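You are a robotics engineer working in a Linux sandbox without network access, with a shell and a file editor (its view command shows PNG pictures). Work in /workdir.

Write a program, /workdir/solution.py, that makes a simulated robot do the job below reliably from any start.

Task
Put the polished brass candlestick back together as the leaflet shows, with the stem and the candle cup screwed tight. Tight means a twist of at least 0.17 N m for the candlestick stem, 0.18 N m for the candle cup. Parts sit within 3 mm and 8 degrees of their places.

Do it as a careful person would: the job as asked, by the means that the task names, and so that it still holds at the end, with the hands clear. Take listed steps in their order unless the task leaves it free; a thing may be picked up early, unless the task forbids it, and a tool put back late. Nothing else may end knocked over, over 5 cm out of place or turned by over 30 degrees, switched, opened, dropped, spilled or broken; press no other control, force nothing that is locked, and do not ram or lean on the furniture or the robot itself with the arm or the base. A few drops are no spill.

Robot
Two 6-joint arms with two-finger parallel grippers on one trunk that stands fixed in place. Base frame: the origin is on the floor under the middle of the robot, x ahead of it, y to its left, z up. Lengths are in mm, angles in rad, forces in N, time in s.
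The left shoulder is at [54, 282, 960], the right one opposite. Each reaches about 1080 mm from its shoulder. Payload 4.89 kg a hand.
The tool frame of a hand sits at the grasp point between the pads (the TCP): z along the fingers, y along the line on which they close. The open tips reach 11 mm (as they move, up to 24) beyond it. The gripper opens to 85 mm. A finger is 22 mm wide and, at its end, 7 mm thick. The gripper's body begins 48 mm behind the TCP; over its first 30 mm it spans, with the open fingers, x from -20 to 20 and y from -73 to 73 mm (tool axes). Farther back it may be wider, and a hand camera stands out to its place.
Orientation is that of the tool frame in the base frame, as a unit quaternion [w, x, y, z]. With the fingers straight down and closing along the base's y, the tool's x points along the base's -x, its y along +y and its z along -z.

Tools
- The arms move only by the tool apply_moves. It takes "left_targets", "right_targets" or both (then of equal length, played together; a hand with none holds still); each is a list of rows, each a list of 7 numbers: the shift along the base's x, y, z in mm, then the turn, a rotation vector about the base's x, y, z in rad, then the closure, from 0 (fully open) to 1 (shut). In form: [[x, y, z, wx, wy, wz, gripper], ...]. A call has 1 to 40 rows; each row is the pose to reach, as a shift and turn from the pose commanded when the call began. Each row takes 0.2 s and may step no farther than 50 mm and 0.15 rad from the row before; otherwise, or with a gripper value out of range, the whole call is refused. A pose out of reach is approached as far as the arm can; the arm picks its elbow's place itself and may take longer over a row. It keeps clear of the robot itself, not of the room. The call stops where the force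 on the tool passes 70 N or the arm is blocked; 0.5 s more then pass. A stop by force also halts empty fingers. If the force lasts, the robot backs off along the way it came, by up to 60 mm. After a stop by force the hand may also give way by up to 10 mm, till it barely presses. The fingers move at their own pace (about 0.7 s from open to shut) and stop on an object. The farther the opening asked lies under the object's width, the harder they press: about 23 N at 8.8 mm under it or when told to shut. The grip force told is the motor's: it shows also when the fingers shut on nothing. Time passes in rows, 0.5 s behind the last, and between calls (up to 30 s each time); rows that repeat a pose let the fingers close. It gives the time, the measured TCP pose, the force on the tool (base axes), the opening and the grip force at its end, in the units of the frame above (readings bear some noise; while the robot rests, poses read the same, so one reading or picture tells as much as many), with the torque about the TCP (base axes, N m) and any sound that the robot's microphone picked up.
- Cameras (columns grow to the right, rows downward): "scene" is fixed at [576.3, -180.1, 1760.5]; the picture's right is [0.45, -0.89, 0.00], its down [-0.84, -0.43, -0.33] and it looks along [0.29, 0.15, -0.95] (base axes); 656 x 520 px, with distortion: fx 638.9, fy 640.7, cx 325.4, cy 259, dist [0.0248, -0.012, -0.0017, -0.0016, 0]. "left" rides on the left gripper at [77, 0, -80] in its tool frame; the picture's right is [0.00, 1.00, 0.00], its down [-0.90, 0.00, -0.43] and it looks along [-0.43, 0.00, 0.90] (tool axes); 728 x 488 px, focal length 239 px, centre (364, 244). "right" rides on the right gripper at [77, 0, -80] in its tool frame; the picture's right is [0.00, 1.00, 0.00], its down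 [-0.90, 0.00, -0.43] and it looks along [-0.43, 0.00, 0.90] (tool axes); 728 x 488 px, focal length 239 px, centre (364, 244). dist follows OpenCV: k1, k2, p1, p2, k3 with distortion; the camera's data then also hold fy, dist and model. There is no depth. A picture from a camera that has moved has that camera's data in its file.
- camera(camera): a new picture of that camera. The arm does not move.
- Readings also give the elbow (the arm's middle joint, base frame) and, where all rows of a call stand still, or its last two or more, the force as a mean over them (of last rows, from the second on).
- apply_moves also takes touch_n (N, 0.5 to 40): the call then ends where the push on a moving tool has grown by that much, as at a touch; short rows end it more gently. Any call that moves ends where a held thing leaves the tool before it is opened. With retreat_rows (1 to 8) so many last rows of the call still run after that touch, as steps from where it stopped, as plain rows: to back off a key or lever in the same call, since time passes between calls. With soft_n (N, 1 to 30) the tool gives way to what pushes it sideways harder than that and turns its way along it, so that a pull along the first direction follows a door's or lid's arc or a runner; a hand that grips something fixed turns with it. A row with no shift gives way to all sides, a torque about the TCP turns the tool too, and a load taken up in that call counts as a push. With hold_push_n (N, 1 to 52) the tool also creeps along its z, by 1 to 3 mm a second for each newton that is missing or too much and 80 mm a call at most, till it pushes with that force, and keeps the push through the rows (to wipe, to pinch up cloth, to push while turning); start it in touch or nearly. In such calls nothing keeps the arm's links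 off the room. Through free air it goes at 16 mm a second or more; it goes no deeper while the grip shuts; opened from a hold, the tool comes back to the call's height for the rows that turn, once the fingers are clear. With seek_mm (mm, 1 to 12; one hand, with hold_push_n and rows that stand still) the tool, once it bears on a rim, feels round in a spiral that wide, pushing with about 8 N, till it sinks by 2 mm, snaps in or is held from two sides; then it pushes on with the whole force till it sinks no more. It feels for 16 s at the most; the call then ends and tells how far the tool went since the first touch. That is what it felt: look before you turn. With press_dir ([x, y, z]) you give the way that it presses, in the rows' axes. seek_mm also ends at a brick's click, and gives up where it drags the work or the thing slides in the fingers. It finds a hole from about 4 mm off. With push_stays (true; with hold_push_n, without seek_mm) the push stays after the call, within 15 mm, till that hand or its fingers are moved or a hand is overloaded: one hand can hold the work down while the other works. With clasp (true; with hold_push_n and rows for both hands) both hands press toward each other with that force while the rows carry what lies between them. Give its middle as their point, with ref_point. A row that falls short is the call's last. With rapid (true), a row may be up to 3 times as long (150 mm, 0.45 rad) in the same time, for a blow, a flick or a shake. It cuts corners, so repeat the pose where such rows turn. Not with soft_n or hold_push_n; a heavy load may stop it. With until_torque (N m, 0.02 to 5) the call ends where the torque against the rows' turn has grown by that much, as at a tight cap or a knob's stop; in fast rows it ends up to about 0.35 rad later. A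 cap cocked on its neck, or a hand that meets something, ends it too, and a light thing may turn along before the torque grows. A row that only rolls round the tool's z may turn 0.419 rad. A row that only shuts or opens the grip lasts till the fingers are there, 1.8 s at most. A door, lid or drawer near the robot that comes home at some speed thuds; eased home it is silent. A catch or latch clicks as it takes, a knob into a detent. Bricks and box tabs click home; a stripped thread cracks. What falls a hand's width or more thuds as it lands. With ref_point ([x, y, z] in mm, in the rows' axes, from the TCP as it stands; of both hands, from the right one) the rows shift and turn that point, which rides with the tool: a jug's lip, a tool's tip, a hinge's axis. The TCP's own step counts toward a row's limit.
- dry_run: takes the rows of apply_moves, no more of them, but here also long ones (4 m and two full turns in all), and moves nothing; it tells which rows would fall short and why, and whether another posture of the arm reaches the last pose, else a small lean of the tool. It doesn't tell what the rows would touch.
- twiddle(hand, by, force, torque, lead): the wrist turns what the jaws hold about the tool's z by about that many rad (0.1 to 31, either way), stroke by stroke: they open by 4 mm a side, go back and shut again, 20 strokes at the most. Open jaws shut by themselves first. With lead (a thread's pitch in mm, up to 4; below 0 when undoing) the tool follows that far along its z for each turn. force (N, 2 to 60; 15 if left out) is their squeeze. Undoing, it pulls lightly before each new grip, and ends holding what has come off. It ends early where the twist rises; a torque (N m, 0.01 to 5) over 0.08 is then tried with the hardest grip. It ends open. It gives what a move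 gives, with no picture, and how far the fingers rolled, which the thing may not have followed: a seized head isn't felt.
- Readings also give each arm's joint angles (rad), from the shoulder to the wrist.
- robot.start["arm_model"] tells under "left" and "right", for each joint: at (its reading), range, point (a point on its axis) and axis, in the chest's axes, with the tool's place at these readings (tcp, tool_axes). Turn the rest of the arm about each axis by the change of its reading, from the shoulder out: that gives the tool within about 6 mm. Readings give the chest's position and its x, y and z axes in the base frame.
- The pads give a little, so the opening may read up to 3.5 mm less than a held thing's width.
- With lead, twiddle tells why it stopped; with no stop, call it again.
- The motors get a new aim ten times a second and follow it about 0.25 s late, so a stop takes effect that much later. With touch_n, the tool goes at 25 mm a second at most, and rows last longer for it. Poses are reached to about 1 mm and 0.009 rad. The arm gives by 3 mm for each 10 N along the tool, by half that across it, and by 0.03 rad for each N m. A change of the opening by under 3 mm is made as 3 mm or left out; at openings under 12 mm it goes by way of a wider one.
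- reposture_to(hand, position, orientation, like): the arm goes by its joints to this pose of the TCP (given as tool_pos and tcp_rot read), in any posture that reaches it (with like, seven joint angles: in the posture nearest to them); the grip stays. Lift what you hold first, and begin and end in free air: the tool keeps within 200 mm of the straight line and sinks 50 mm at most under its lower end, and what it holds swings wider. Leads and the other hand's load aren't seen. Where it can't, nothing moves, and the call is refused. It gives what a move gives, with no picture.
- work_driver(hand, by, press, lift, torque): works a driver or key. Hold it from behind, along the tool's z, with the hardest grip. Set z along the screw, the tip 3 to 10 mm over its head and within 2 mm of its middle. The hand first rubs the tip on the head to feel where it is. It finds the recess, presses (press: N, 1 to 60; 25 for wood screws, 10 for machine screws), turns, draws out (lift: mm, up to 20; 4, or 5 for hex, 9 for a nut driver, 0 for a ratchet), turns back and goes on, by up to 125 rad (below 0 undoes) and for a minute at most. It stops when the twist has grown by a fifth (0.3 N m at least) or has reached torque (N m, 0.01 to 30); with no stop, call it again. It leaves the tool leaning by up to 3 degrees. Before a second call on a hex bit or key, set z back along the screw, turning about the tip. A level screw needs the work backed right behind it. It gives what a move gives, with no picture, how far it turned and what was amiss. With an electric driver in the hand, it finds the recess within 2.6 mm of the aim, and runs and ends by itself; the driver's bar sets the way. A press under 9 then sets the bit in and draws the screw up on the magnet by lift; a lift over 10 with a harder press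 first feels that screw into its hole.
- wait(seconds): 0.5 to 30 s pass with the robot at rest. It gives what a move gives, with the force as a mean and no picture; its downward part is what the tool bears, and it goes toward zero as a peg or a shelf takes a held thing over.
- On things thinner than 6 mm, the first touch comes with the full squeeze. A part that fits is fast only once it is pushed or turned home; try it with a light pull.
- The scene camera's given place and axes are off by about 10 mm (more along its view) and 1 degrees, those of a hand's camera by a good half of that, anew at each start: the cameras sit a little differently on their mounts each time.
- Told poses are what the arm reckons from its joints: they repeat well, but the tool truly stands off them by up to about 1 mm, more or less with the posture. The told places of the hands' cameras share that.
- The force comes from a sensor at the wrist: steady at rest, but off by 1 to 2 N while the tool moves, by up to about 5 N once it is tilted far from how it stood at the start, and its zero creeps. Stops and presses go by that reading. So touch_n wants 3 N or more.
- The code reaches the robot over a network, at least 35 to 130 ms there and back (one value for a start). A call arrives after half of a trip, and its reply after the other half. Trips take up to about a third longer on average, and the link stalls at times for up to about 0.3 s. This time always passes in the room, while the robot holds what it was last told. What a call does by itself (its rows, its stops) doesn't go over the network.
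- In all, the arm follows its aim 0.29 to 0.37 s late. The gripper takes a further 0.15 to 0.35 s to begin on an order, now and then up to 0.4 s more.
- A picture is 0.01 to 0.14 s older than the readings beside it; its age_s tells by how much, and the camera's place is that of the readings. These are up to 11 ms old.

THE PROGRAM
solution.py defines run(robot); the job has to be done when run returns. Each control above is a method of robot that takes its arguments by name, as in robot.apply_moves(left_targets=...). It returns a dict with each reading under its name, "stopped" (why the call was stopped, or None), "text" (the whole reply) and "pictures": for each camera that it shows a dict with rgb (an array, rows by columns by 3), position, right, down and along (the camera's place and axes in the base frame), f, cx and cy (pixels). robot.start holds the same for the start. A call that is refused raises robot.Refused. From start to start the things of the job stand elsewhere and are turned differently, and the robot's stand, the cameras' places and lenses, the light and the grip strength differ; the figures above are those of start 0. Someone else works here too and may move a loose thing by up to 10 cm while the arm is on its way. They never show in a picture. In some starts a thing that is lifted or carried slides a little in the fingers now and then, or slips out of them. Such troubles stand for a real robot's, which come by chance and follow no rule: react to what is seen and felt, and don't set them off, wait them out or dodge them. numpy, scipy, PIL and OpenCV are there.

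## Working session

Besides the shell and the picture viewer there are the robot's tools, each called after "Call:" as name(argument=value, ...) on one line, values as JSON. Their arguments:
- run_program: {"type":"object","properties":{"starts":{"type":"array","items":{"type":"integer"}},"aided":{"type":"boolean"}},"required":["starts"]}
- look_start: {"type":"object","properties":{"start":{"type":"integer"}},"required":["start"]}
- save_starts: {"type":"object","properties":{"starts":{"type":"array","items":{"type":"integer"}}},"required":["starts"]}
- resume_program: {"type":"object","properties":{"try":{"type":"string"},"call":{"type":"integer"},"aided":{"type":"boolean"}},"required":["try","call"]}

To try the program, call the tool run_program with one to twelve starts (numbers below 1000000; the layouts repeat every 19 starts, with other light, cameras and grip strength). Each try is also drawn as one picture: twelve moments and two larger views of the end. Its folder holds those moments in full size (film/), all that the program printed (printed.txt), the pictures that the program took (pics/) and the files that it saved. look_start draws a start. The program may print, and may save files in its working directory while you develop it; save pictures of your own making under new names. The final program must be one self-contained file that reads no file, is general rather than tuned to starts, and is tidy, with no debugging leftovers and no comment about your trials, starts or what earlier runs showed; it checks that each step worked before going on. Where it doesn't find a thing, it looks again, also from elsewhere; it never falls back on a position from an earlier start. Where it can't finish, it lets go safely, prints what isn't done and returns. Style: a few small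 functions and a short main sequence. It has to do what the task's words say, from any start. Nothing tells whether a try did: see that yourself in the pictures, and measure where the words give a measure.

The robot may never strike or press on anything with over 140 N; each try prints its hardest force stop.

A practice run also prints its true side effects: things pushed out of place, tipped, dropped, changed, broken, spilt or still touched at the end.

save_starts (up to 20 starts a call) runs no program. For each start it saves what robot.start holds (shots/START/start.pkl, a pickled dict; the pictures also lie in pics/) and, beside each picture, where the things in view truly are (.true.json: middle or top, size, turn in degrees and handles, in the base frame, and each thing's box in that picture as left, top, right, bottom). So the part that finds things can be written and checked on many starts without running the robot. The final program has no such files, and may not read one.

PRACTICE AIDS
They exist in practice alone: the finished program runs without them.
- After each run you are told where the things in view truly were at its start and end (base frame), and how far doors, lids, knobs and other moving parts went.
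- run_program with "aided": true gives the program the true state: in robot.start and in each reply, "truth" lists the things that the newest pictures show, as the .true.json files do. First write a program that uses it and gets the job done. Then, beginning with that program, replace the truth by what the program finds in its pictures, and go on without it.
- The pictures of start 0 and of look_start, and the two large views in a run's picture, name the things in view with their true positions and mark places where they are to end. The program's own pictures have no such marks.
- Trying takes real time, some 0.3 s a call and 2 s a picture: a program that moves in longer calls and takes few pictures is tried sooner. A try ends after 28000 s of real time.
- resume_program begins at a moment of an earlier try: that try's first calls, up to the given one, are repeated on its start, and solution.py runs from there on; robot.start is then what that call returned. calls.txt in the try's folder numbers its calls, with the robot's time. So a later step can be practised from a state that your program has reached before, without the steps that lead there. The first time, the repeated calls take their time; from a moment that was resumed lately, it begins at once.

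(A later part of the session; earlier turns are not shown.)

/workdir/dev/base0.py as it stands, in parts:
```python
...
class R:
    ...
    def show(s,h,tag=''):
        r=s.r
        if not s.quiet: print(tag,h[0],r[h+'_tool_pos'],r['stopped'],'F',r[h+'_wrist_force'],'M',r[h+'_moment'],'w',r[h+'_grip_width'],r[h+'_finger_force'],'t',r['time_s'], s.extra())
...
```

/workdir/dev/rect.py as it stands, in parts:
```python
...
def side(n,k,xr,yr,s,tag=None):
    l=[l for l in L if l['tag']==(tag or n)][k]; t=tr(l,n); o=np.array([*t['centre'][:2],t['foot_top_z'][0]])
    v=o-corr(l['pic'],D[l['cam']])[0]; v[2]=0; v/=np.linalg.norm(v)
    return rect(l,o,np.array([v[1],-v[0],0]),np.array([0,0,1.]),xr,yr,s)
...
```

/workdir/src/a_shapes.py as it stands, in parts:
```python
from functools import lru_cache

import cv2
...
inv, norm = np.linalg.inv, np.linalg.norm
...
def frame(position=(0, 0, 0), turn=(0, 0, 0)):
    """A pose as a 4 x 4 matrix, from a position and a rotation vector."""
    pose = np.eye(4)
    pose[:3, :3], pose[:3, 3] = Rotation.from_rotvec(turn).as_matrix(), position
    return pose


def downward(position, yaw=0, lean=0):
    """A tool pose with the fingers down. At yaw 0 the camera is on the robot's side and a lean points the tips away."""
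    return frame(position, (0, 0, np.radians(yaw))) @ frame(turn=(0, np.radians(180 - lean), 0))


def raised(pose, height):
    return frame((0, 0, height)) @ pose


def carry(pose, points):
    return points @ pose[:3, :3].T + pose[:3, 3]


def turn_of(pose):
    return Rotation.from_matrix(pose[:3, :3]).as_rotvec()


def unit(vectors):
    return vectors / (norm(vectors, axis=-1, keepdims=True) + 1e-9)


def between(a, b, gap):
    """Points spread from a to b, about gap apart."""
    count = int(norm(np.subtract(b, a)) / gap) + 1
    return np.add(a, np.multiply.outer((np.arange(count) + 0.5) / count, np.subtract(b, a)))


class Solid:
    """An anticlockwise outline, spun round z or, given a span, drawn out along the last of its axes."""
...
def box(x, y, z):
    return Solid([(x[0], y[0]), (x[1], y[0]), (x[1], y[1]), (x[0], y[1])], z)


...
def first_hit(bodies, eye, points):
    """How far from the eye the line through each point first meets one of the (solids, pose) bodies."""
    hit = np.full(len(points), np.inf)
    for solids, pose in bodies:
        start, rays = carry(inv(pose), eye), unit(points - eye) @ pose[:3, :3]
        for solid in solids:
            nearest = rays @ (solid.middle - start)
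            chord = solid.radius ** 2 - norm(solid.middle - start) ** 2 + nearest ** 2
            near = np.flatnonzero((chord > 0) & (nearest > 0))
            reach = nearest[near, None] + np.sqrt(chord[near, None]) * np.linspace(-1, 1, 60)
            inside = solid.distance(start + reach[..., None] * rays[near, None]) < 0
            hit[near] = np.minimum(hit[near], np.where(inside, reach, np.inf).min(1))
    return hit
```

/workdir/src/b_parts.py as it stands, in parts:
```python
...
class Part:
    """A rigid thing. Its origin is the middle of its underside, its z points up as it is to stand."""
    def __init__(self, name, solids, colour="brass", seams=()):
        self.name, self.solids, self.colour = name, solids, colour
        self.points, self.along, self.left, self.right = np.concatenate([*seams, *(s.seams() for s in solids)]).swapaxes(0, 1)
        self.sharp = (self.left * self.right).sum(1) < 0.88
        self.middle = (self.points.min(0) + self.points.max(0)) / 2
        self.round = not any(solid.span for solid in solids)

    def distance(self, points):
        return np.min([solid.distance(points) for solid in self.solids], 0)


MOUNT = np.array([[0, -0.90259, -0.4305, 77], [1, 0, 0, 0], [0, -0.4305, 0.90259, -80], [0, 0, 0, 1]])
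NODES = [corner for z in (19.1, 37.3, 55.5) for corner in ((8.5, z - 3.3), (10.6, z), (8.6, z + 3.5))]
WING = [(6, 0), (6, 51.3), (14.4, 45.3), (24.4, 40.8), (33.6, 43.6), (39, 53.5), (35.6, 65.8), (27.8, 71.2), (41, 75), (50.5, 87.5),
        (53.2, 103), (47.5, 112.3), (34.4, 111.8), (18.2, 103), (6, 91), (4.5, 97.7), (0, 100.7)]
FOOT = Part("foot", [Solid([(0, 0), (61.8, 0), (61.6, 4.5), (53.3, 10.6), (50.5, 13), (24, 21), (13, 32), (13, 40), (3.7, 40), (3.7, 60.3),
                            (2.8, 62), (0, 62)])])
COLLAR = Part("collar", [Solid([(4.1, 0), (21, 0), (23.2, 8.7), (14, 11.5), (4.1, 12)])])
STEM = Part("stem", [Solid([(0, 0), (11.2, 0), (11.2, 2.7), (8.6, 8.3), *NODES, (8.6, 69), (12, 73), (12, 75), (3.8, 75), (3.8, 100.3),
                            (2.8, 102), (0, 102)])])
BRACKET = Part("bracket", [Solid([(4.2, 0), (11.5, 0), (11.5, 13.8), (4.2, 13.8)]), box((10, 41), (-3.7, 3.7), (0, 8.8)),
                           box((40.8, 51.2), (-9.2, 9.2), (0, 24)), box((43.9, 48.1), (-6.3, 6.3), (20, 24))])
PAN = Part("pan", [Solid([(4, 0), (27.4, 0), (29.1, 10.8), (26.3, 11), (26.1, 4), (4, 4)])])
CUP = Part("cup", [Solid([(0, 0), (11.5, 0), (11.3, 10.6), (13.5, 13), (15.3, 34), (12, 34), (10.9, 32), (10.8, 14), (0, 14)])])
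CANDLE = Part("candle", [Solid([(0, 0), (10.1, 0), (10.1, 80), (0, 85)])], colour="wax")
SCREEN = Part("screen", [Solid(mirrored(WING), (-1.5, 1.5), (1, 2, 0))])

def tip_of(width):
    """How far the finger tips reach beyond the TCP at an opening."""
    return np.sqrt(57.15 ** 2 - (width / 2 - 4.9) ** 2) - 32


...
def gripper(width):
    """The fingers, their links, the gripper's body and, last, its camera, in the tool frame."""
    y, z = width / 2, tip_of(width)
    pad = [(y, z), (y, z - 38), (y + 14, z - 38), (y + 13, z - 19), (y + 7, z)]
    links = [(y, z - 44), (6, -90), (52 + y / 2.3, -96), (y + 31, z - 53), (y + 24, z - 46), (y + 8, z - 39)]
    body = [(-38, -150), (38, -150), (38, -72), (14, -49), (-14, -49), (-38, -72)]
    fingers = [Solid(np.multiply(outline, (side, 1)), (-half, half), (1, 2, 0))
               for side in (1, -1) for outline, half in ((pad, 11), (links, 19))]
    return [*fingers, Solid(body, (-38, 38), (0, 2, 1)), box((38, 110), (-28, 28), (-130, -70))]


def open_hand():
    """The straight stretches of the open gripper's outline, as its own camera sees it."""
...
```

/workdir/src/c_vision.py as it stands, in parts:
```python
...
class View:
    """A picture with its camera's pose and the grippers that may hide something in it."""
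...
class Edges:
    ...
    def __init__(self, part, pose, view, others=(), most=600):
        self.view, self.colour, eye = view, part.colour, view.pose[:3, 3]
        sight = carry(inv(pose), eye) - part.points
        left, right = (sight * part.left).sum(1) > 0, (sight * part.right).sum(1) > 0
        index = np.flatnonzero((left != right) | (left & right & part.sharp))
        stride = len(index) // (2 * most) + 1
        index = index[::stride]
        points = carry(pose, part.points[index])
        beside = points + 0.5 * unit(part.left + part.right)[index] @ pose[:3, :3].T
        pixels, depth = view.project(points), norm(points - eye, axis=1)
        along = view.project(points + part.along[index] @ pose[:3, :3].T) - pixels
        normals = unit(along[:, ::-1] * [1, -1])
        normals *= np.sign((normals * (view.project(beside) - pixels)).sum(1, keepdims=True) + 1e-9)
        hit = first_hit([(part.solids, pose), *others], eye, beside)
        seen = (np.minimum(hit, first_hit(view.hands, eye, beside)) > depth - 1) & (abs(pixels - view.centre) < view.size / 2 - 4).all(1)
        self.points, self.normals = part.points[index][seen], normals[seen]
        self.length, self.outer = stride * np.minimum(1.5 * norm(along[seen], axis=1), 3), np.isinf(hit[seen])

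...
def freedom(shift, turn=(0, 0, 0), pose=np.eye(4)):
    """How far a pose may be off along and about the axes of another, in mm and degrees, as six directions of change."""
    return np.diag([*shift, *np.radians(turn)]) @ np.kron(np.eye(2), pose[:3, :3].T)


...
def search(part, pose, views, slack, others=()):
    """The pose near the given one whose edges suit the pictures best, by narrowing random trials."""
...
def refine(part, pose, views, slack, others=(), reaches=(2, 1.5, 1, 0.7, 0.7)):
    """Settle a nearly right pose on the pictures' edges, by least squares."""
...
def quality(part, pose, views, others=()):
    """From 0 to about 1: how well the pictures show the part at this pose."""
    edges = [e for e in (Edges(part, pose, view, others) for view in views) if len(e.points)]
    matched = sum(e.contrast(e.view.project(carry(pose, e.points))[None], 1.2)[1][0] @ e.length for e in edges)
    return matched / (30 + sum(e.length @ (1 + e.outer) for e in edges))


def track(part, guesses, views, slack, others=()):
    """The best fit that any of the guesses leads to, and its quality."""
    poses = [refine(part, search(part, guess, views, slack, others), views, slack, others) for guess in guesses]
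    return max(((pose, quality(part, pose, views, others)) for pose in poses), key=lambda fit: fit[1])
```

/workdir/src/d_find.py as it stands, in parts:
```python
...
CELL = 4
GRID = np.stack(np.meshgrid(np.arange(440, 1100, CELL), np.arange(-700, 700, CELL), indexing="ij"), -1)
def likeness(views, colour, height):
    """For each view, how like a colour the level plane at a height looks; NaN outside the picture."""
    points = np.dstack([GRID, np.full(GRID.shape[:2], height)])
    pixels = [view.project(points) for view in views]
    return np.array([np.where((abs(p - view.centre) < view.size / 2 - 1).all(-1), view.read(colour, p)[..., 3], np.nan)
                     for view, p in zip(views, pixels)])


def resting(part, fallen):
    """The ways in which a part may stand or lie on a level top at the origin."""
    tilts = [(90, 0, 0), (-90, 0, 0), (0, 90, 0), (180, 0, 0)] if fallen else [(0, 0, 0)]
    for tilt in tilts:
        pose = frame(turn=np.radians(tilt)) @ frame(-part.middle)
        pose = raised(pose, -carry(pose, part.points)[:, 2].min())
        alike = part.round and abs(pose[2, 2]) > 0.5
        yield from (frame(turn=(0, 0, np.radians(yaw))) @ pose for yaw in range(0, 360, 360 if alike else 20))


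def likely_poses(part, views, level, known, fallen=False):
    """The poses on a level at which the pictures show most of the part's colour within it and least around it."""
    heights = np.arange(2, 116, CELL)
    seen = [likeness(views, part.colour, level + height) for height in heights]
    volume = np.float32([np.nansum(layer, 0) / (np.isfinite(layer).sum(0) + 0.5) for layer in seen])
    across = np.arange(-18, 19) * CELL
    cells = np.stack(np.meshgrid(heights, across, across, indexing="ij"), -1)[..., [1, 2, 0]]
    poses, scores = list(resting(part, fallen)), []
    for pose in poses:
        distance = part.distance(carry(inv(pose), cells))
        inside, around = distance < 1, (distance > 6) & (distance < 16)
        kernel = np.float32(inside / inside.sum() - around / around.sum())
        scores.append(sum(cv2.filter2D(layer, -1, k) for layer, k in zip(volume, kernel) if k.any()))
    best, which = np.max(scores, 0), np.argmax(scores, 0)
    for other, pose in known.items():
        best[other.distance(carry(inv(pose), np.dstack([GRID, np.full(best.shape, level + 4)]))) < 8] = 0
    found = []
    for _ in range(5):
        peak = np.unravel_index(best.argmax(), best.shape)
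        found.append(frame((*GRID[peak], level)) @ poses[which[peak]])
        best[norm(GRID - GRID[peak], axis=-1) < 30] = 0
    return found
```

View /workdir/tmp/a.png

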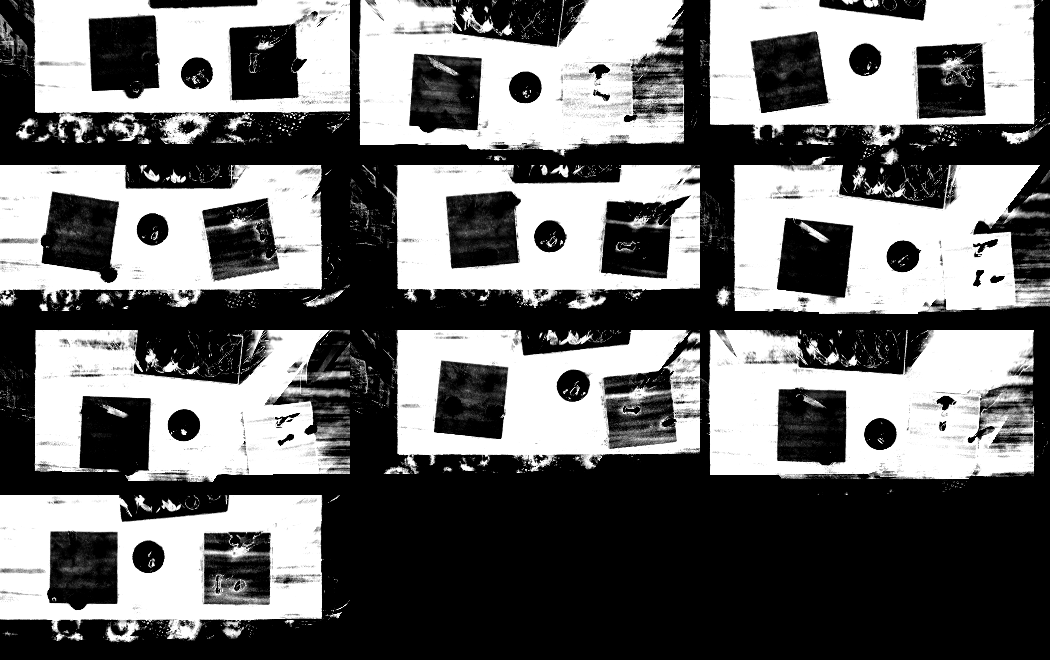

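```bash
cd /workdir && python - <<'E'
import pickle
s=pickle.load(open('shots/0/start.pkl','rb'))
for j in s['arm_model']['left']['joints'] if 'joints' in s['arm_model']['left'] else s['arm_model']['left']: print(j)
import re
p='/workdir/src/a_shapes.py'; s=open(p).read()
s=s.replace('''from functools import lru_cache
''','''from collections import namedtuple
from functools import lru_cache
''')
s=s.replace('''    """How far from the eye the line through each point first meets one of the (solids, pose) bodies."""
    hit = np.full(len(points), np.inf)
    for solids, pose in bodies:
        start, rays = carry(inv(pose), eye), unit(points - eye) @ pose[:3, :3]
        for solid in solids:
''','''    """How far from the eye the line through each point first meets one of the (part, pose) bodies."""
    hit = np.full(len(points), np.inf)
    for part, pose in bodies:
        start, rays = carry(inv(pose), eye), unit(points - eye) @ pose[:3, :3]
        for solid in part.solids:
''')
s=s.replace('''            inside = solid.distance(start + reach[..., None] * rays[near, None]) < 0
            hit[near] = np.minimum(hit[near], np.where(inside, reach, np.inf).min(1))
    return hit
''','''            if len(near):
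                inside = solid.distance(start + reach[..., None] * rays[near, None]) < 0
                hit[near] = np.minimum(hit[near], np.where(inside, reach, np.inf).min(1))
    return hit


def cloud(bodies):
    """Points spread over some (part, pose) bodies."""
    return np.concatenate([np.empty((0, 3)), *(carry(pose, part.sample) for part, pose in bodies)])


def gap(bodies, points):
    """How near some points come to the (part, pose) bodies, up to 25 mm."""
    return min(part.distance(carry(inv(pose), points)).min(initial=25) for part, pose in bodies)
''')
s=s.replace('''def unit(vectors):''','''def change_between(start, goal):
    """The shift and the turn that lead from one pose to another."""
    return np.r_[goal[:3, 3] - start[:3, 3], turn_of(goal @ inv(start))]


def part_way(start, goal, share):
    change = share * change_between(start, goal)
    return frame(start[:3, 3] + change[:3], change[3:]) @ frame(turn=turn_of(start))


def unit(vectors):''')
open(p,'w').write(s)

p='/workdir/src/b_parts.py'; s=open(p).read()
s=s.replace('''        self.round = not any(solid.span for solid in solids)
''','''        self.sample = self.points[np.unique(self.points // 4, axis=0, return_index=True)[1]]
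        self.round = not any(solid.span for solid in solids)
''')
s=s.replace('''        return np.min([solid.distance(points) for solid in self.solids], 0)
''','''        return np.min([solid.distance(points) for solid in self.solids], 0)

    def stood(self, pose, level):
        """The pose, raised or lowered till the lowest point is on a level."""
        return raised(pose, level - carry(pose, self.points)[:, 2].min())
''')
s=s.replace('''

def tip_of(width):''','''STANDS = {STEM: Part("peg", [box((-4, 4), (-4, 4), (0, 12))]),
          CANDLE: Part("holder", [Solid([(11, 0), (17, 0), (17, 12), (11, 12)])]),
          SCREEN: Part("holder and peg", [box((-9, 9), (-13, 13), (0, 18)), box((-135, -127), (-43, -35), (0, 7))])}
LIGHT_BOARD = Part("board under the screen", [box((-203, 83), (-135, 135), (-8, 0))])
WRIST = Part("camera and wrist", [box((38, 110), (-28, 28), (-130, -70)), box((-45, 45), (-45, 45), (-290, -150))])


def tip_of(width):''')
s=s.replace('''"""The fingers, their links, the gripper's body and, last, its camera, in the tool frame."""''','''"""The fingers, their links and the gripper's body, in the tool frame."""''')
s=s.replace('''    return [*fingers, Solid(body, (-38, 38), (0, 2, 1)), box((38, 110), (-28, 28), (-130, -70))]''','''    return Part("gripper", [*fingers, Solid(body, (-38, 38), (0, 2, 1))])''')
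open(p,'w').write(s)

p='/workdir/src/c_vision.py'; s=open(p).read()
s=s.replace("first_hit([(part.solids, pose), *others], eye, beside)","first_hit([(part, pose), *others], eye, beside)")
open(p,'w').write(s)

p='/workdir/src/d_find.py'; s=open(p).read()
s=s.replace('''        pose = frame(turn=np.radians(tilt)) @ frame(-part.middle)
        pose = raised(pose, -carry(pose, part.points)[:, 2].min())
''','''        pose = part.stood(frame(turn=np.radians(tilt)) @ frame(-part.middle), 0)
''')
s=s.replace("for other, pose in known.items():","for other, pose in known:")
open(p,'w').write(s)
E
cat > src/e_hand.py <<'E'


# ---------------------------------------------------------------- a hand

class Trouble(Exception):
    """A step that did not go as it should."""


class Hand:
    """One arm with its gripper and camera. Its load is the part it holds, with that part's pose in the tool frame."""

    def __init__(self, robot, name):
        self.robot, self.name, self.side = robot, name, 1 if name == "left" else -1
        self.home = downward((620, 330 * self.side, 1020))
        self.opening, self.load, self.mount, self.gains = 85, None, None, None
        self.read(robot.start)

    def read(self, reply):
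        """Take up the readings of a reply, and tell why its call was stopped, if it was."""
        w, *xyz = reply[f"{self.name}_tcp_rot"]
        self.pose = frame(reply[f"{self.name}_tool_pos"], Rotation.from_quat([*xyz, w]).as_rotvec())
        self.width = reply[f"{self.name}_grip_width"]
        self.force = reply[f"{self.name}_wrist_force"]  # dbg
        return reply["stopped"]

    def play(self, changes, **options):
        rows = [[*map(float, change), 1 - self.opening / 85] for change in changes]
        return self.read(self.robot.apply_moves(**{f"{self.name}_targets": rows}, **options))

    def move(self, goal, step=35, **options):
        """Go straight to a pose, or with touch_n till something is touched."""
        change = change_between(self.pose, goal)
        count = int(min(max(norm(change[:3]) / step, norm(change[3:]) / 0.11) + 1, 38))
        stopped = self.play([change * min(row / count, 1) for row in range(1, count + 3)], **options)
        if stopped: dbg("   stop", self.name, stopped[:90], self.pose[:3, 3], self.force)  # dbg
        if stopped and not options:
            raise Trouble(f"the {self.name} hand {stopped}")
        return stopped

    def spread(self, opening):
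        self.opening = float(min(opening, 85))
        self.play(np.zeros((3, 6)))

    def posture(self, pose):
        """How much reach the arm has to spare at a tool pose, and the angle of its last joint."""
        wrist = carry(pose, np.array([0, 0, -242])) - (60, 420 * self.side, 960)
        swing = np.arctan2(wrist[1], wrist[0]) + self.side * np.arcsin(min(134 / norm(wrist[:2]), 1))
        across = np.array([-np.sin(swing), np.cos(swing), 0])
        link = unit(np.cross(pose[:3, 2], across))
        return 817 - norm(wrist - 100 * link + 134 * self.side * across), np.arctan2(-link @ pose[:3, 1], -link @ pose[:3, 0])

    def reaches(self, *poses):
        return all(spare > 6 and abs(roll) < 2.9 for spare, roll in map(self.posture, poses))

    def bodies(self, pose=None, width=None):
        """The hand and its load, as they are or at another pose or opening."""
        pose = self.pose if pose is None else pose
        load = [(self.load[0], pose @ self.load[1])] if self.load else []
        return [(gripper(round(np.clip(width or self.width, 0, 85))), pose), (WRIST, pose), *load]

    def shoot(self):
        """A picture, with the tool's pose as the picture's finer figures give it."""
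        picture, pose = self.robot.camera(camera=self.name)["pictures"][self.name], self.pose.copy()
        pose[:3, :3] = np.transpose([picture[axis] for axis in ("right", "down", "along")]) @ MOUNT[:3, :3].T
        return picture, pose

    def calibrate(self, pictures):
        """Take the camera's colour cast from the table top, and its true seat from how it sees the open fingers."""
        pixels = np.concatenate([picture["rgb"][::4, ::4].reshape(-1, 3) for picture in pictures])
        self.gains = (189, 180, 160) / np.median(pixels[pixels[:, 1] >= np.percentile(pixels[:, 1], 70)], 0)
        views, fingers = [View(picture, MOUNT, self.gains) for picture in pictures], open_hand()
        slack = freedom((7, 4, 7), (0.35, 0.35, 0.35))
        self.mount = inv(refine(fingers, search(fingers, np.eye(4), views, slack), views, slack, reaches=(4, 3, 2, 1, 1))) @ MOUNT
E
cat > src/f_bench.py <<'E'


# ---------------------------------------------------------------- the table and what is on it

BOARD = 8
FOUND = 0.48
SWEEPS = [[(690, 380, 1000, 0, 5), (700, 150, 1010, 0, 5), (620, 280, 980, 0, 20)],
          [(560, 400, 960, 0, -10), (800, 460, 980, 30, 5), (800, 220, 1010, -30, 5), (560, 130, 960, 0, -10)]]


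class Bench:
    """The two hands and what they know: the poses of the loose parts, of their stands, and of the parts seated on the foot."""

    def __init__(self, robot):
        self.robot, self.hands = robot, [Hand(robot, "left"), Hand(robot, "right")]
        self.table, self.loose, self.stands, self.seated, self.views = 740, {}, {}, {}, []

    def other(self, hand):
        return self.hands[hand is self.hands[0]]

    def things(self, *but):
        """All that is known to be on the table, as (part, pose) bodies."""
        seated = {part: self.loose[FOOT] @ pose for part, pose in self.seated.items() if FOOT in self.loose}
        return [(part, pose) for part, pose in {**self.stands, **self.loose, **seated}.items() if part not in but]

    def view(self, hand, shot=None):
        picture, pose = shot or hand.shoot()
        return View(picture, pose @ hand.mount, hand.gains, hand.bodies(pose)[:1] + self.other(hand).bodies()[:2])

    def aloft(self, hand, pose):
        """The pose, drawn back along the fingers till the hand and its load pass over the loose parts."""
        lowest = cloud(hand.bodies(pose))[:, 2].min()
        return pose @ frame((0, 0, min((self.table + 155 - lowest) / min(pose[2, 2], -0.5), 0)))

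    def travel(self, hand, goal):
        """Take a hand up, across and down to a pose, on a way that is clear of all that is known."""
        start, end = self.aloft(hand, hand.pose), self.aloft(hand, goal)
        points = cloud(self.things() + self.other(hand).bodies())
        for via in ([], [frame((-20, 150 * hand.side, 0)) @ end], [hand.home], [raised(hand.home, 60)]):
            way = [start, *via, end]
            legs = [[part_way(a, b, share) for share in np.linspace(0, 1, 25)] for a, b in zip(way, way[1:])]
            poses = sum(legs, [])
            rolls = [hand.posture(pose)[1] for pose in poses]
            room = [gap(hand.bodies(pose), points) for pose in poses]
            if abs(np.diff(rolls)).max() < 1 and min(room) > min(15, room[0] - 1, room[-1] - 1):
                break
        else:
            raise Trouble(f"the {hand.name} hand has no free way")
        for pose in [*way, goal]:
            if abs(change_between(hand.pose, pose) * (1, 1, 1, 100, 100, 100)).max() > 2:
                hand.move(pose)

    def sweep(self, hand, stations):
        """Views of the table from some places on a hand's side."""
        shots = []
        for x, y, z, yaw, lean in stations:
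            pose = downward((x, y * hand.side, z), yaw * hand.side, lean)
            if gap(hand.bodies(pose), cloud(self.things())) > 20:
                self.travel(hand, pose)
                shots.append(hand.shoot())
        self.travel(hand, hand.home)
        shots.append(hand.shoot())
        if hand.mount is None:
            hand.calibrate([picture for picture, _ in shots])
        return [self.view(hand, shot) for shot in shots]

    def settle(self, part, guess, views):
        """The best fit near a guess of a part that rests on the table or on a board, and its quality."""
        others, spin = self.things(part), 0 if part.round and abs(guess[2, 2]) > 0.8 else 10
        if part is FOOT:
            return track(part, [guess], views, freedom((5, 5, 1)), others)
        fits = []
        for level in (self.table + BOARD, self.table):
            fits.append(track(part, [part.stood(guess, level)], views, freedom((5, 5, 0.5), (0, 0, spin)), others))
            tilted = search(part, part.stood(guess, level), views, freedom((5, 5, 3), (7, 7, spin)), others)
            pose, fit = track(part, [part.stood(tilted, level)], views, freedom((2, 2, 0.5), (3, 3, spin / 3)), others)
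            fits.append((pose, fit - 0.03))
        return max(fits, key=lambda fit: fit[1])

    def find(self, part, views, fallen):
        """Look for a part all over the table, and note its pose if the pictures show it well."""
        def nearest(pose):
            return sorted(views, key=lambda view: norm(view.pose[:3, 3] - pose[:3, 3]))[:4]
        known = self.things(*STANDS.values())
        guesses = likely_poses(part, views, self.table + BOARD / 2, known, fallen)
        slack = freedom((5, 5, 5), (0, 0, 0) if part is FOOT else (5, 5, 10 * (fallen or not part.round)))
        fits = [track(part, [guess], nearest(guess), slack, known)[1] for guess in guesses]
        guess = guesses[np.argmax(fits)]
        if part is FOOT:
            guess = track(part, [guess], nearest(guess), slack, known)[0]
        pose, fit = self.settle(part, guess, nearest(guess))
        dbg(" find", part.name, np.round(fits, 2), pose, fit, part=part)  # dbg
        if fit > FOUND:
            self.loose[part] = pose

    def survey(self, parts):
        """Find parts anew, looking again from elsewhere for any that does not show."""
        views = []
        for stations in SWEEPS:
            views += [view for hand in self.hands for view in self.sweep(hand, stations)]
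            for part in parts if stations is SWEEPS[0] else ():
                self.loose.pop(part, None)
            for fallen in (False, True):
                for part in parts:
                    if part not in self.loose and not (fallen and part is FOOT):
                        self.find(part, views, fallen)
                        self.table = self.loose[FOOT][2, 3] if FOOT in self.loose else self.table
            self.views = views
            if all(part in self.loose for part in parts):
                return
        raise Trouble("not found: " + ", ".join(part.name for part in parts if part not in self.loose))

    def note_stands(self):
        """Note the holders and pegs of the boards, which go with the parts that stand in them."""
        screen = self.loose[SCREEN]
        for part, stand in STANDS.items():
            self.stands[stand] = frame(self.loose[part][:3, 3], (0, 0, np.arctan(screen[1, 0] / screen[0, 0])))

    def bare_table(self):
        """For each cell of the grid, how far the bare table top reaches round it, the foot aside."""
        points = np.dstack([GRID, np.full(GRID.shape[:2], self.table + 4)])
        bare = np.sort(np.nan_to_num(likeness(self.views, "wood", self.table)), 0)[-2] > 0.5
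        bare |= norm(GRID - self.loose[FOOT][:2, 3], axis=-1) < 72
        bare = cv2.medianBlur(np.uint8(bare), 3) > 0
        for part, pose in [(LIGHT_BOARD, self.stands[STANDS[SCREEN]]), *self.things(FOOT)]:
            bare &= part.distance(carry(inv(pose), points)) > 5
        return CELL * cv2.distanceTransform(np.pad(np.uint8(bare), 1), cv2.DIST_L2, 5)[1:-1, 1:-1]
E
cat > src/g_steps.py <<'E'


# ---------------------------------------------------------------- the steps

# A grip: the point between the pads, the part's width there, how far the tips reach past the point,
# the tool's possible yaws, and what it costs beside the others.
Grip = namedtuple("Grip", "point width bite yaws cost", defaults=(range(0, 360, 15), 0))
# A step: the part, its height over the table when seated, how far it slides on, how much of that is thread, and its grips.
Step = namedtuple("Step", "part height depth thread grips")
SLIDE_FOOT = Step(FOOT, 0, 0, 0, [Grip((0, 0, 52), 7.4, 8)])
STEPS = [Step(COLLAR, 40, 22, 0, [Grip((0, 0, 8.7), 45, 7.3)]),
         Step(STEM, 52, 10, 5, [Grip((0, 0, 62), 23, 22)]),
         Step(BRACKET, 127, 27, 0, [Grip((26, 0, 6.5), 7.4, 5, (0, 180)), Grip((0, 0, 9), 23, 7, cost=30)]),
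         Step(PAN, 141, 13, 0, [Grip((0, 0, 8), 57, 6.6)]),
         Step(CUP, 145, 9, 5, [Grip((0, 0, 28), 30, 14)]),
         Step(CANDLE, 159, 20, 0, [Grip((0, 0, 60), 20, 20)]),
         Step(SCREEN, 131, 20, 0, [Grip((0, 0, 92), 3, 14, (90, 270))])]
HOVER = 45
TIGHT = 0.26


def seats(bench, step):
    """The poses in which a part may end, with the screen on the far side as in the leaflet."""
    foot = bench.loose[FOOT]
    if step.part is SCREEN:
        socket = foot @ bench.seated[BRACKET] @ frame((46, 0, 4))
        return [socket, socket @ frame(turn=(0, 0, np.pi))]
    return [foot @ frame((0, 0, step.height), (0, 0, np.radians(yaw))) for yaw in (range(0, 360, 15) if step.part.round else [4])]


def awkwardness(hand, tool):
    """What a tool pose costs by turning the camera away from its own shoulder."""
    return 10 * (1 - tool[:2, 0] @ (-0.92, 0.39 * hand.side))


def best_seat(bench, hand, step, held, width):
    """The handiest seat for a part held so in a hand, with what it costs; None if there is none."""
    if step is SLIDE_FOOT:
        return 0, None
    points = cloud([body for body in bench.things() if body[0] is FOOT or body[0] in bench.seated])
    for cost, seat in sorted(((awkwardness(hand, seat @ inv(held)), seat) for seat in seats(bench, step)), key=lambda s: s[0]):
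        tool = seat @ inv(held)
        if hand.reaches(tool, raised(tool, step.depth + HOVER)) and gap(hand.bodies(tool, width + 12)[:2], points) > 1:
            return cost, seat


def grasps(step, pose):
    """Tool poses that grip a part with the jaws level and the tips clear of what it rests on, with their grips and leans."""
    part = step.part
    if part.round:
        pose = pose @ frame(turn=(0, 0, np.arctan2(pose[2, 1], pose[2, 0])))
    floor = pose if pose[2, 2] > 0.8 else frame((0, 0, carry(pose, part.points)[:, 2].min()))
    for grip in step.grips:
        for yaw in grip.yaws:
            for lean in (0, 5, 10, 15, 20, 25, 30, -15, 45, -45):
                tool = pose @ downward(grip.point, yaw, lean)
                over = inv(floor) @ tool
                bite = min(grip.bite, (over[2, 3] - 11 * abs(over[2, 0]) - 1.4) / max(-over[2, 2], 0.1))
                if abs(tool[2, 1]) < 0.12 and tool[2, 2] < -0.64 and bite > 2:
                    yield tool @ frame((0, 0, bite - tip_of(grip.width))), grip, lean


def plan_grasp(bench, step, failed):
    """The hand, tool pose, grip and opening that take a loose part best, unlike the tool poses that failed."""
    part, pose, plans = step.part, bench.loose[step.part], []
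    points = cloud(bench.things(part, STANDS.get(part)))
    points = points[norm(points[:, :2] - pose[:2, 3], axis=1) < 200]
    for tool, grip, lean in grasps(step, pose):
        way = [tool @ frame((0, 0, -back)) for back in (0, 25, 50, 90)]
        for hand in bench.hands:
            if not hand.reaches(tool, raised(tool, 30), bench.aloft(hand, raised(tool, 30))):
                continue
            seat = best_seat(bench, hand, step, inv(tool) @ pose, grip.width)
            cost = grip.cost + abs(lean) + awkwardness(hand, tool) + 0.02 * abs(tool[1, 3] - 420 * hand.side)
            cost += sum(40 * abs(tool[:3, 1] @ before[:3, 1]) ** 8 for before in failed)
            if seat:
                plans += [(cost + seat[0] + extra, hand, way, grip, min(grip.width + play, 85)) for play, extra in ((24, 0), (12, 8))]
    best = (np.inf,)
    for cost, hand, way, grip, opening in sorted(plans, key=lambda plan: plan[0]):
        if cost < best[0] and gap(hand.bodies(way[0], opening), cloud([(part, pose)])) > 2:
            room = min(gap(hand.bodies(tool, opening) + hand.bodies(way[0], grip.width), points) for tool in way)
            if room > 1 and cost + 4 * max(12 - room, 0) < best[0]:
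                best = (cost + 4 * max(12 - room, 0), hand, way[0], grip, opening)
    if len(best) == 1:
        raise Trouble(f"no grip fits the {part.name} where it is")
    dbg(" plan", part.name, best[1].name, best[0], best[3].width, best[4], best[2])  # dbg
    return best[1:]


def take(bench, step, failed):
    """Close a hand on a loose part, looking twice on the way down."""
    part = step.part
    hand, tool, grip, opening = plan_grasp(bench, step, failed)
    held = inv(tool) @ bench.loose[part]
    bench.travel(bench.other(hand), bench.other(hand).home)
    hand.opening, views = 85, []
    for near in (False, True):
        tool = bench.loose[part] @ inv(held)
        if near:
            hand.opening = opening
            hand.move(tool @ frame((0, 0, -grip.bite - 40)))
        else:
            bench.travel(hand, bench.aloft(hand, raised(tool, 30)))
        views.append(bench.view(hand))
        pose, fit = bench.settle(part, bench.loose[part], views)
        dbg(" look", part.name, pose, fit, quality(part, pose, views[-1:], bench.things(part)), part=part)  # dbg
        if min(fit, quality(part, pose, views[-1:], bench.things(part)) + 0.05) < FOUND:
            raise Trouble(f"the {part.name} is no longer where it was")
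        bench.loose[part] = pose
    tool = bench.loose[part] @ inv(held)
    failed.append(tool)
    hand.move(tool @ frame((0, 0, -grip.bite - 25)))
    if hand.move(tool, step=4, touch_n=5):
        raise Trouble(f"a finger met something beside the {part.name}")
    hand.spread(0)
    dbg(" width", hand.width, hand.force)  # dbg
    if not -4 < hand.width - grip.width < 2.5:
        hand.spread(opening)
        raise Trouble(f"the fingers did not close on the {part.name}")
    failed.pop()
    return hand, inv(hand.pose) @ bench.loose[part]


def let_go(bench, hand, part, pose):
    """Open a hand, and draw it back till its tips are over the part."""
    hand.load = None
    hand.spread(hand.width + 14)
    top = carry(pose, part.points)[:, 2].max()
    hand.move(hand.pose @ frame((0, 0, (top + 12 - cloud(hand.bodies())[:, 2].min()) / hand.pose[2, 2])))


def bring_foot_near(bench):
    """Slide the foot over the bare table to where both hands can work over it."""
    start, room = bench.loose[FOOT][:2, 3], bench.bare_table()
    strain = sum(np.maximum(norm(GRID - (60, y), axis=-1) - reach, 0) for y, reach in ((420, 850), (-420, 815)))
    cost = strain + 0.2 * norm(GRID - start, axis=-1)
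    for goal in GRID.reshape(-1, 2)[np.argsort(cost, axis=None)[:3000]]:
        cells = np.round((between(start, goal, CELL) - GRID[0, 0]) / CELL).astype(int)
        way = room[cells[:, 0], cells[:, 1]]
        if way[-1] > 76 and way.min() > 68:
            break
    else:
        return
    dbg("foot goal", start, goal)  # dbg
    if norm(goal - start) > 12:
        hand, held = take(bench, SLIDE_FOOT, [])
        hand.move(frame((*goal - bench.loose[FOOT][:2, 3], 0)) @ hand.pose, step=8)
        bench.loose[FOOT] = frame((*(hand.pose @ held)[:2, 3], bench.table))
        let_go(bench, hand, FOOT, bench.loose[FOOT])


def watch(bench, hand, step):
    """Set the other hand where its camera sees the top of the candlestick from the side."""
    helper, foot = bench.other(hand), bench.loose[FOOT]
    points = cloud(bench.things() + sum((hand.bodies(raised(hand.pose, -down)) for down in (0, 40, 80)), []))
    for distance in (135, 165, 200):
        for bearing in (65, 85, 45):
            height = max(step.height + step.depth + 90, 190)
            pose = foot @ frame(turn=(0, 0, np.radians(-bearing * helper.side))) @ downward((-distance, 0, height), 0, 35)
            if helper.reaches(pose) and gap(helper.bodies(pose, 85), points) > 24:
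                helper.opening = 85
                return bench.travel(helper, pose)
    raise Trouble("the candlestick cannot be watched from the side")


@lru_cache(20)
def column(*heights):
    """The round brass parts at their heights over the table, as one part."""
    return Part("candlestick", [Solid(solid.outline + (0, height)) for part, height in heights for solid in part.solids])


def sight(bench, hidden_by):
    """A view from each hand, shifted so that both show the candlestick where it is now noted to be."""
    heights = [(FOOT, 0)] + [(part, pose[2, 3]) for part, pose in bench.seated.items() if part.round and part is not CANDLE]
    stack, top = column(*heights), column(*heights[-2:])
    others = hidden_by + bench.things(*(part for part, _ in heights))
    views = [bench.view(hand) for hand in bench.hands]
    foot, fit = track(stack, [bench.loose[FOOT]], views, freedom((4, 4, 0.7)), others)
    dbg("  stack", foot, fit, part=FOOT)  # dbg
    if fit < FOUND - 0.1:
        raise Trouble("the foot is no longer where it was")
    bench.loose[FOOT] = foot
    for view in views:
        seen = refine(top, refine(stack, foot, [view], freedom((1, 1, 1)), others), [view], freedom((0.4, 0.4, 0.4)), others)
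        dbg("   reg", seen[:3, 3] - foot[:3, 3], quiet=True)  # dbg
        view.pose = foot @ inv(seen) @ view.pose
    return views


def measure_load(bench, hand):
    """See how the part now sits in the fingers, where it may have slid or turned."""
    part, pose = hand.load[0], hand.pose @ hand.load[1]
    views = sight(bench, [(part, pose)])
    slips = np.arange(0, np.ptp(part.points[:, 2]) / 2, 8)
    guesses = [raised(pose, -slip) for slip in slips]
    pose, fit = track(part, guesses, views, freedom((2, 1, 4), (1.5, 5, 1.5), hand.pose), bench.things())
    dbg("  load", part.name, pose, fit, change_between(hand.pose @ hand.load[1], pose) * (1, 1, 1, 57, 57, 57), part=part)  # dbg
    if fit < FOUND - 0.1:
        raise Trouble(f"the {part.name} does not show in the fingers")
    hand.load = part, inv(hand.pose) @ pose
    return pose


def nearest_seat(bench, step, pose):
    """The seat that a part at this pose reaches with the least turn."""
    options = seats(bench, step)
    return min(options, key=lambda seat: norm(change_between(pose, seat)[3:]))


def put_on(bench, hand, step, width):
    """Line the held part up over its seat and lower it till it rests there."""
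    seat = best_seat(bench, hand, step, hand.load[1], width)[1]
    bench.travel(hand, raised(seat, step.depth + HOVER) @ inv(hand.load[1]))
    watch(bench, hand, step)
    for _ in range(8):
        pose = measure_load(bench, hand)
        seat = nearest_seat(bench, step, pose)
        error = change_between(pose, raised(seat, step.depth + 5))
        hand.move(raised(seat, step.depth + 5) @ inv(hand.load[1]), step=15)
        if norm(error[:2]) > 0.8 or abs(error[2]) > 3:
            continue
        hand.move(raised(seat, step.thread - 3) @ inv(hand.load[1]), step=2, touch_n=5)
        rest = (hand.pose @ hand.load[1])[2, 3] - seat[2, 3]
        dbg("  rest", rest, hand.force)  # dbg
        if rest < step.thread + 2:
            return raised(seat, step.thread)
        hand.move(raised(seat, step.depth + 9) @ inv(hand.load[1]), step=10)
    raise Trouble(f"the {step.part.name} does not go on")


def inspect(bench, step, seat):
    """See where a part has come to rest on the candlestick."""
    part = step.part
    views = sight(bench, [(part, seat)])
    guesses = [raised(seat, height) for height in np.arange(0, step.depth + 1, 5)]
    pose, fit = track(part, guesses, views, freedom((1, 1, 2), (2, 4, 0 if part.round else 5)), bench.things(part))
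    dbg("  seen", part.name, pose, fit, change_between(seat, pose) * (1, 1, 1, 57, 57, 57), part=part)  # dbg
    if fit < FOUND - 0.1:
        raise Trouble(f"the {part.name} does not show on the candlestick")
    return pose


def tighten(bench, hand, step):
    """Screw a part that stands on its thread down, till the twist rises."""
    grip, foot = step.grips[0], bench.loose[FOOT]
    tips = step.height + step.thread + grip.point[2] - grip.bite
    tool = foot @ downward((0, 0, tips + tip_of(grip.width)), -23 * hand.side)
    bench.travel(bench.other(hand), bench.other(hand).home)
    hand.opening = grip.width + 16
    hand.move(raised(tool, step.part.points[:, 2].max() - grip.point[2] + grip.bite + 10))
    if hand.move(tool, step=5, touch_n=5):
        raise Trouble(f"a finger met the {step.part.name}")
    for _ in range(4):
        reply = bench.robot.twiddle(hand=hand.name, by=18, force=15, torque=TIGHT, lead=1.25)
        stopped = hand.read(reply)
        dbg("  twiddle", stopped, hand.pose, hand.force, hand.width, reply["text"].split("\n")[:3])  # dbg
        if stopped and "torque asked" in stopped:
            return
    raise Trouble(f"the {step.part.name} does not get tight")


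def assemble(bench, step):
    """Fetch a part, put it on the candlestick and screw it tight if it has a thread."""
    part = step.part
    hand, held = take(bench, step, [])
    hand.load = part, held
    pose, width = bench.loose.pop(part), hand.width
    hand.move(frame(30 * (pose[:3, 2] if pose[2, 2] > 0.99 else np.eye(3)[2])) @ hand.pose, step=10)
    seat = put_on(bench, hand, step, width)
    let_go(bench, hand, part, seat)
    pose = inspect(bench, step, seat)
    if step.thread:
        seat = raised(seat, -step.thread)
        tighten(bench, hand, step)
        hand.width -= 8
        let_go(bench, hand, part, seat)
        hand.move(downward(hand.pose[:3, 3], -23 * hand.side))
        watch(bench, hand, step)
        pose = inspect(bench, step, seat)
    bench.seated[part] = frame((0, 0, step.height), (0, 0, 0 if part.round else np.arctan2(pose[1, 0], pose[0, 0])))
    if part is SCREEN:
        bench.seated[part] = inv(bench.loose[FOOT]) @ pose
    if part is CANDLE:
        views = sight(bench, [])
        bracket = bench.loose[FOOT] @ bench.seated[BRACKET]
        pose, fit = track(BRACKET, [bracket], views, freedom((0.3, 0.3, 0.3), (0.5, 0.5, 8)), bench.things(BRACKET))
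        dbg("  bracket", pose, fit, part=BRACKET)  # dbg
        bench.seated[BRACKET] = inv(bench.loose[FOOT]) @ pose


def run(robot):
    bench = Bench(robot)
    bench.survey([FOOT, SCREEN, STEM, PAN, CANDLE, COLLAR, CUP, BRACKET])
    bench.note_stands()
    bring_foot_near(bench)
    for step in STEPS:
        assemble(bench, step)
    for hand in bench.hands:
        bench.travel(hand, hand.home)
E
cat > dev/shim.py <<'E'


# ---- development shim: records every call and reply
import pickle as _pickle, traceback as _tb
_run = run
_TRUTH = {}; _LINES = []; _CALLS = [0]
_NAMES = {FOOT:'candlestick foot',COLLAR:'lotus collar',STEM:'candlestick stem',BRACKET:'screen bracket',PAN:'drip pan',CUP:'candle cup',CANDLE:'altar candle',SCREEN:'butterfly screen'}
def dbg(*items, part=None, quiet=False):
    out = []; pose = None
    for x in items:
        if isinstance(x, np.ndarray) and x.shape == (4, 4):
            pose = x; out.append('<%.1f %.1f %.1f y%.0f t%.1f>' % (*x[:3, 3], np.degrees(np.arctan2(x[1, 0] * np.sign(x[2, 2]), x[0, 0] * np.sign(x[2, 2]))), np.degrees(np.arccos(min(1, abs(x[2, 2]))))))
        elif isinstance(x, np.ndarray): out.append('[' + ' '.join('%.3g' % v for v in x.round(2)) + ']')
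        elif isinstance(x, (float, np.floating)): out.append('%.2f' % x)
        else: out.append(str(x))
    t = _TRUTH.get(_NAMES.get(part))
    if t and pose is not None: out.append('ERR[%.1f %.1f %.1f] t%d y%d' % (*(carry(pose, part.middle) - t['centre']), t['tilt'], t['yaw'] + 90))
    _LINES.append('%3d ' % _CALLS[0] + ' '.join(out))
class _Spy:
    def __init__(s, robot):
        s._r = robot; s.Refused = robot.Refused; s.start = robot.start; s._log = [('start', {}, s._slim(robot.start))]
    def _slim(s, r):
        r = dict(r)
        for t in r.get('truth') or []: _TRUTH[t['name']] = t
        if r.get('pictures'): r['pictures'] = {c: dict(p, rgb=cv2.imencode('.png', p['rgb'], [cv2.IMWRITE_PNG_COMPRESSION, 1])[1].tobytes()) for c, p in r['pictures'].items() if c != 'scene'}
        return r
    def __getattr__(s, name):
        def call(**kw):
            r = getattr(s._r, name)(**kw); s._log.append((name, kw, s._slim(r))); _CALLS[0] += 1; return r
        return call
def run(robot):
    spy = _Spy(robot)
    try: _run(spy)
    except Exception: _LINES.append(_tb.format_exc()); print(_tb.format_exc()[-300:])
    finally:
        if not getattr(robot, 'replay', 0): _pickle.dump(spy._log, open('log.pkl', 'wb'))
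        open('dbg.txt', 'w').write('\n'.join(_LINES) + '\n')
E
cat > build.sh <<'E'
#!/bin/sh
cd /workdir
if [ "$1" = final ]; then cat src/*.py | grep -v '# dbg$' > solution.py; else cat src/*.py dev/shim.py > solution.py; fi
python -c "import ast;ast.parse(open('solution.py').read())" && wc -l solution.py
E
chmod +x build.sh; ./build.sh; df -h /workdir | tail -1
```

```text
at
range
point
axis
slides
tcp
tool_axes
931 solution.py
/dev/vda        252G  1.9G   80G   3% /
```

Call:
run_program(starts=[13], aided=true)

```text
start 13: the program ran to its end; ended at 553 s after 178 calls; force stops 0; side effects: cs candle is still touched; picture: runs/012_start13/film.png
truly, at the start (base frame, mm): candlestick foot middle [744.0, -35.0, 771.0], turned 120.0 degrees; lotus collar middle [695.0, 342.0, 754.0], turned -122.0 degrees; screen bracket middle [638.0, -297.0, 760.0], turned -77.0 degrees; drip pan middle [613.0, 348.0, 753.0], turned 105.0 degrees; altar candle middle [778.0, 206.0, 790.0], turned -84.0 degrees; butterfly screen middle [751.0, -335.0, 804.0], turned -90.0 degrees; candlestick stem middle [767.0, 315.0, 799.0], turned -84.0 degrees; candle cup middle [703.0, -357.0, 765.0], turned -84.0 degrees; second candlestick board middle [694.0, -335.0, 753.0], turned -90.0 degrees; first candlestick board middle [711.0, 269.0, 750.0], turned -84.0 degrees
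truly, at the end (base frame, mm): candlestick foot middle [744.0, -35.0, 771.0], turned 120.0 degrees; lotus collar middle [744.0, -35.0, 786.0], turned -125.0 degrees; screen bracket middle [763.0, -36.0, 879.0], turned -91.0 degrees; drip pan middle [744.0, -35.0, 886.0], turned 97.0 degrees; altar candle middle [744.0, -35.0, 1006.0], turned -84.0 degrees; butterfly screen middle [751.0, -335.0, 804.0], turned -90.0 degrees; candlestick stem middle [744.0, -35.0, 843.0], turned -93.0 degrees; candle cup middle [744.0, -35.0, 902.0], turned -73.0 degrees; second candlestick board middle [694.0, -335.0, 753.0], turned -90.0 degrees; candlestick leaflet middle [1016.0, -10.0, 873.0], turned -88.0 degrees; first candlestick board middle [711.0, 269.0, 750.0], turned -84.0 degrees
e
    seat = put_on(bench, hand, step, width)
  File "solution.py", line 811, in put_on
    pose = measure_load(bench, hand)
  File "solution.py", line 794, in measure_load
    raise Trouble(f"the {part.name} does not show in the fingers")
<run_path>.Trouble: the candle does not show in the fingers
```

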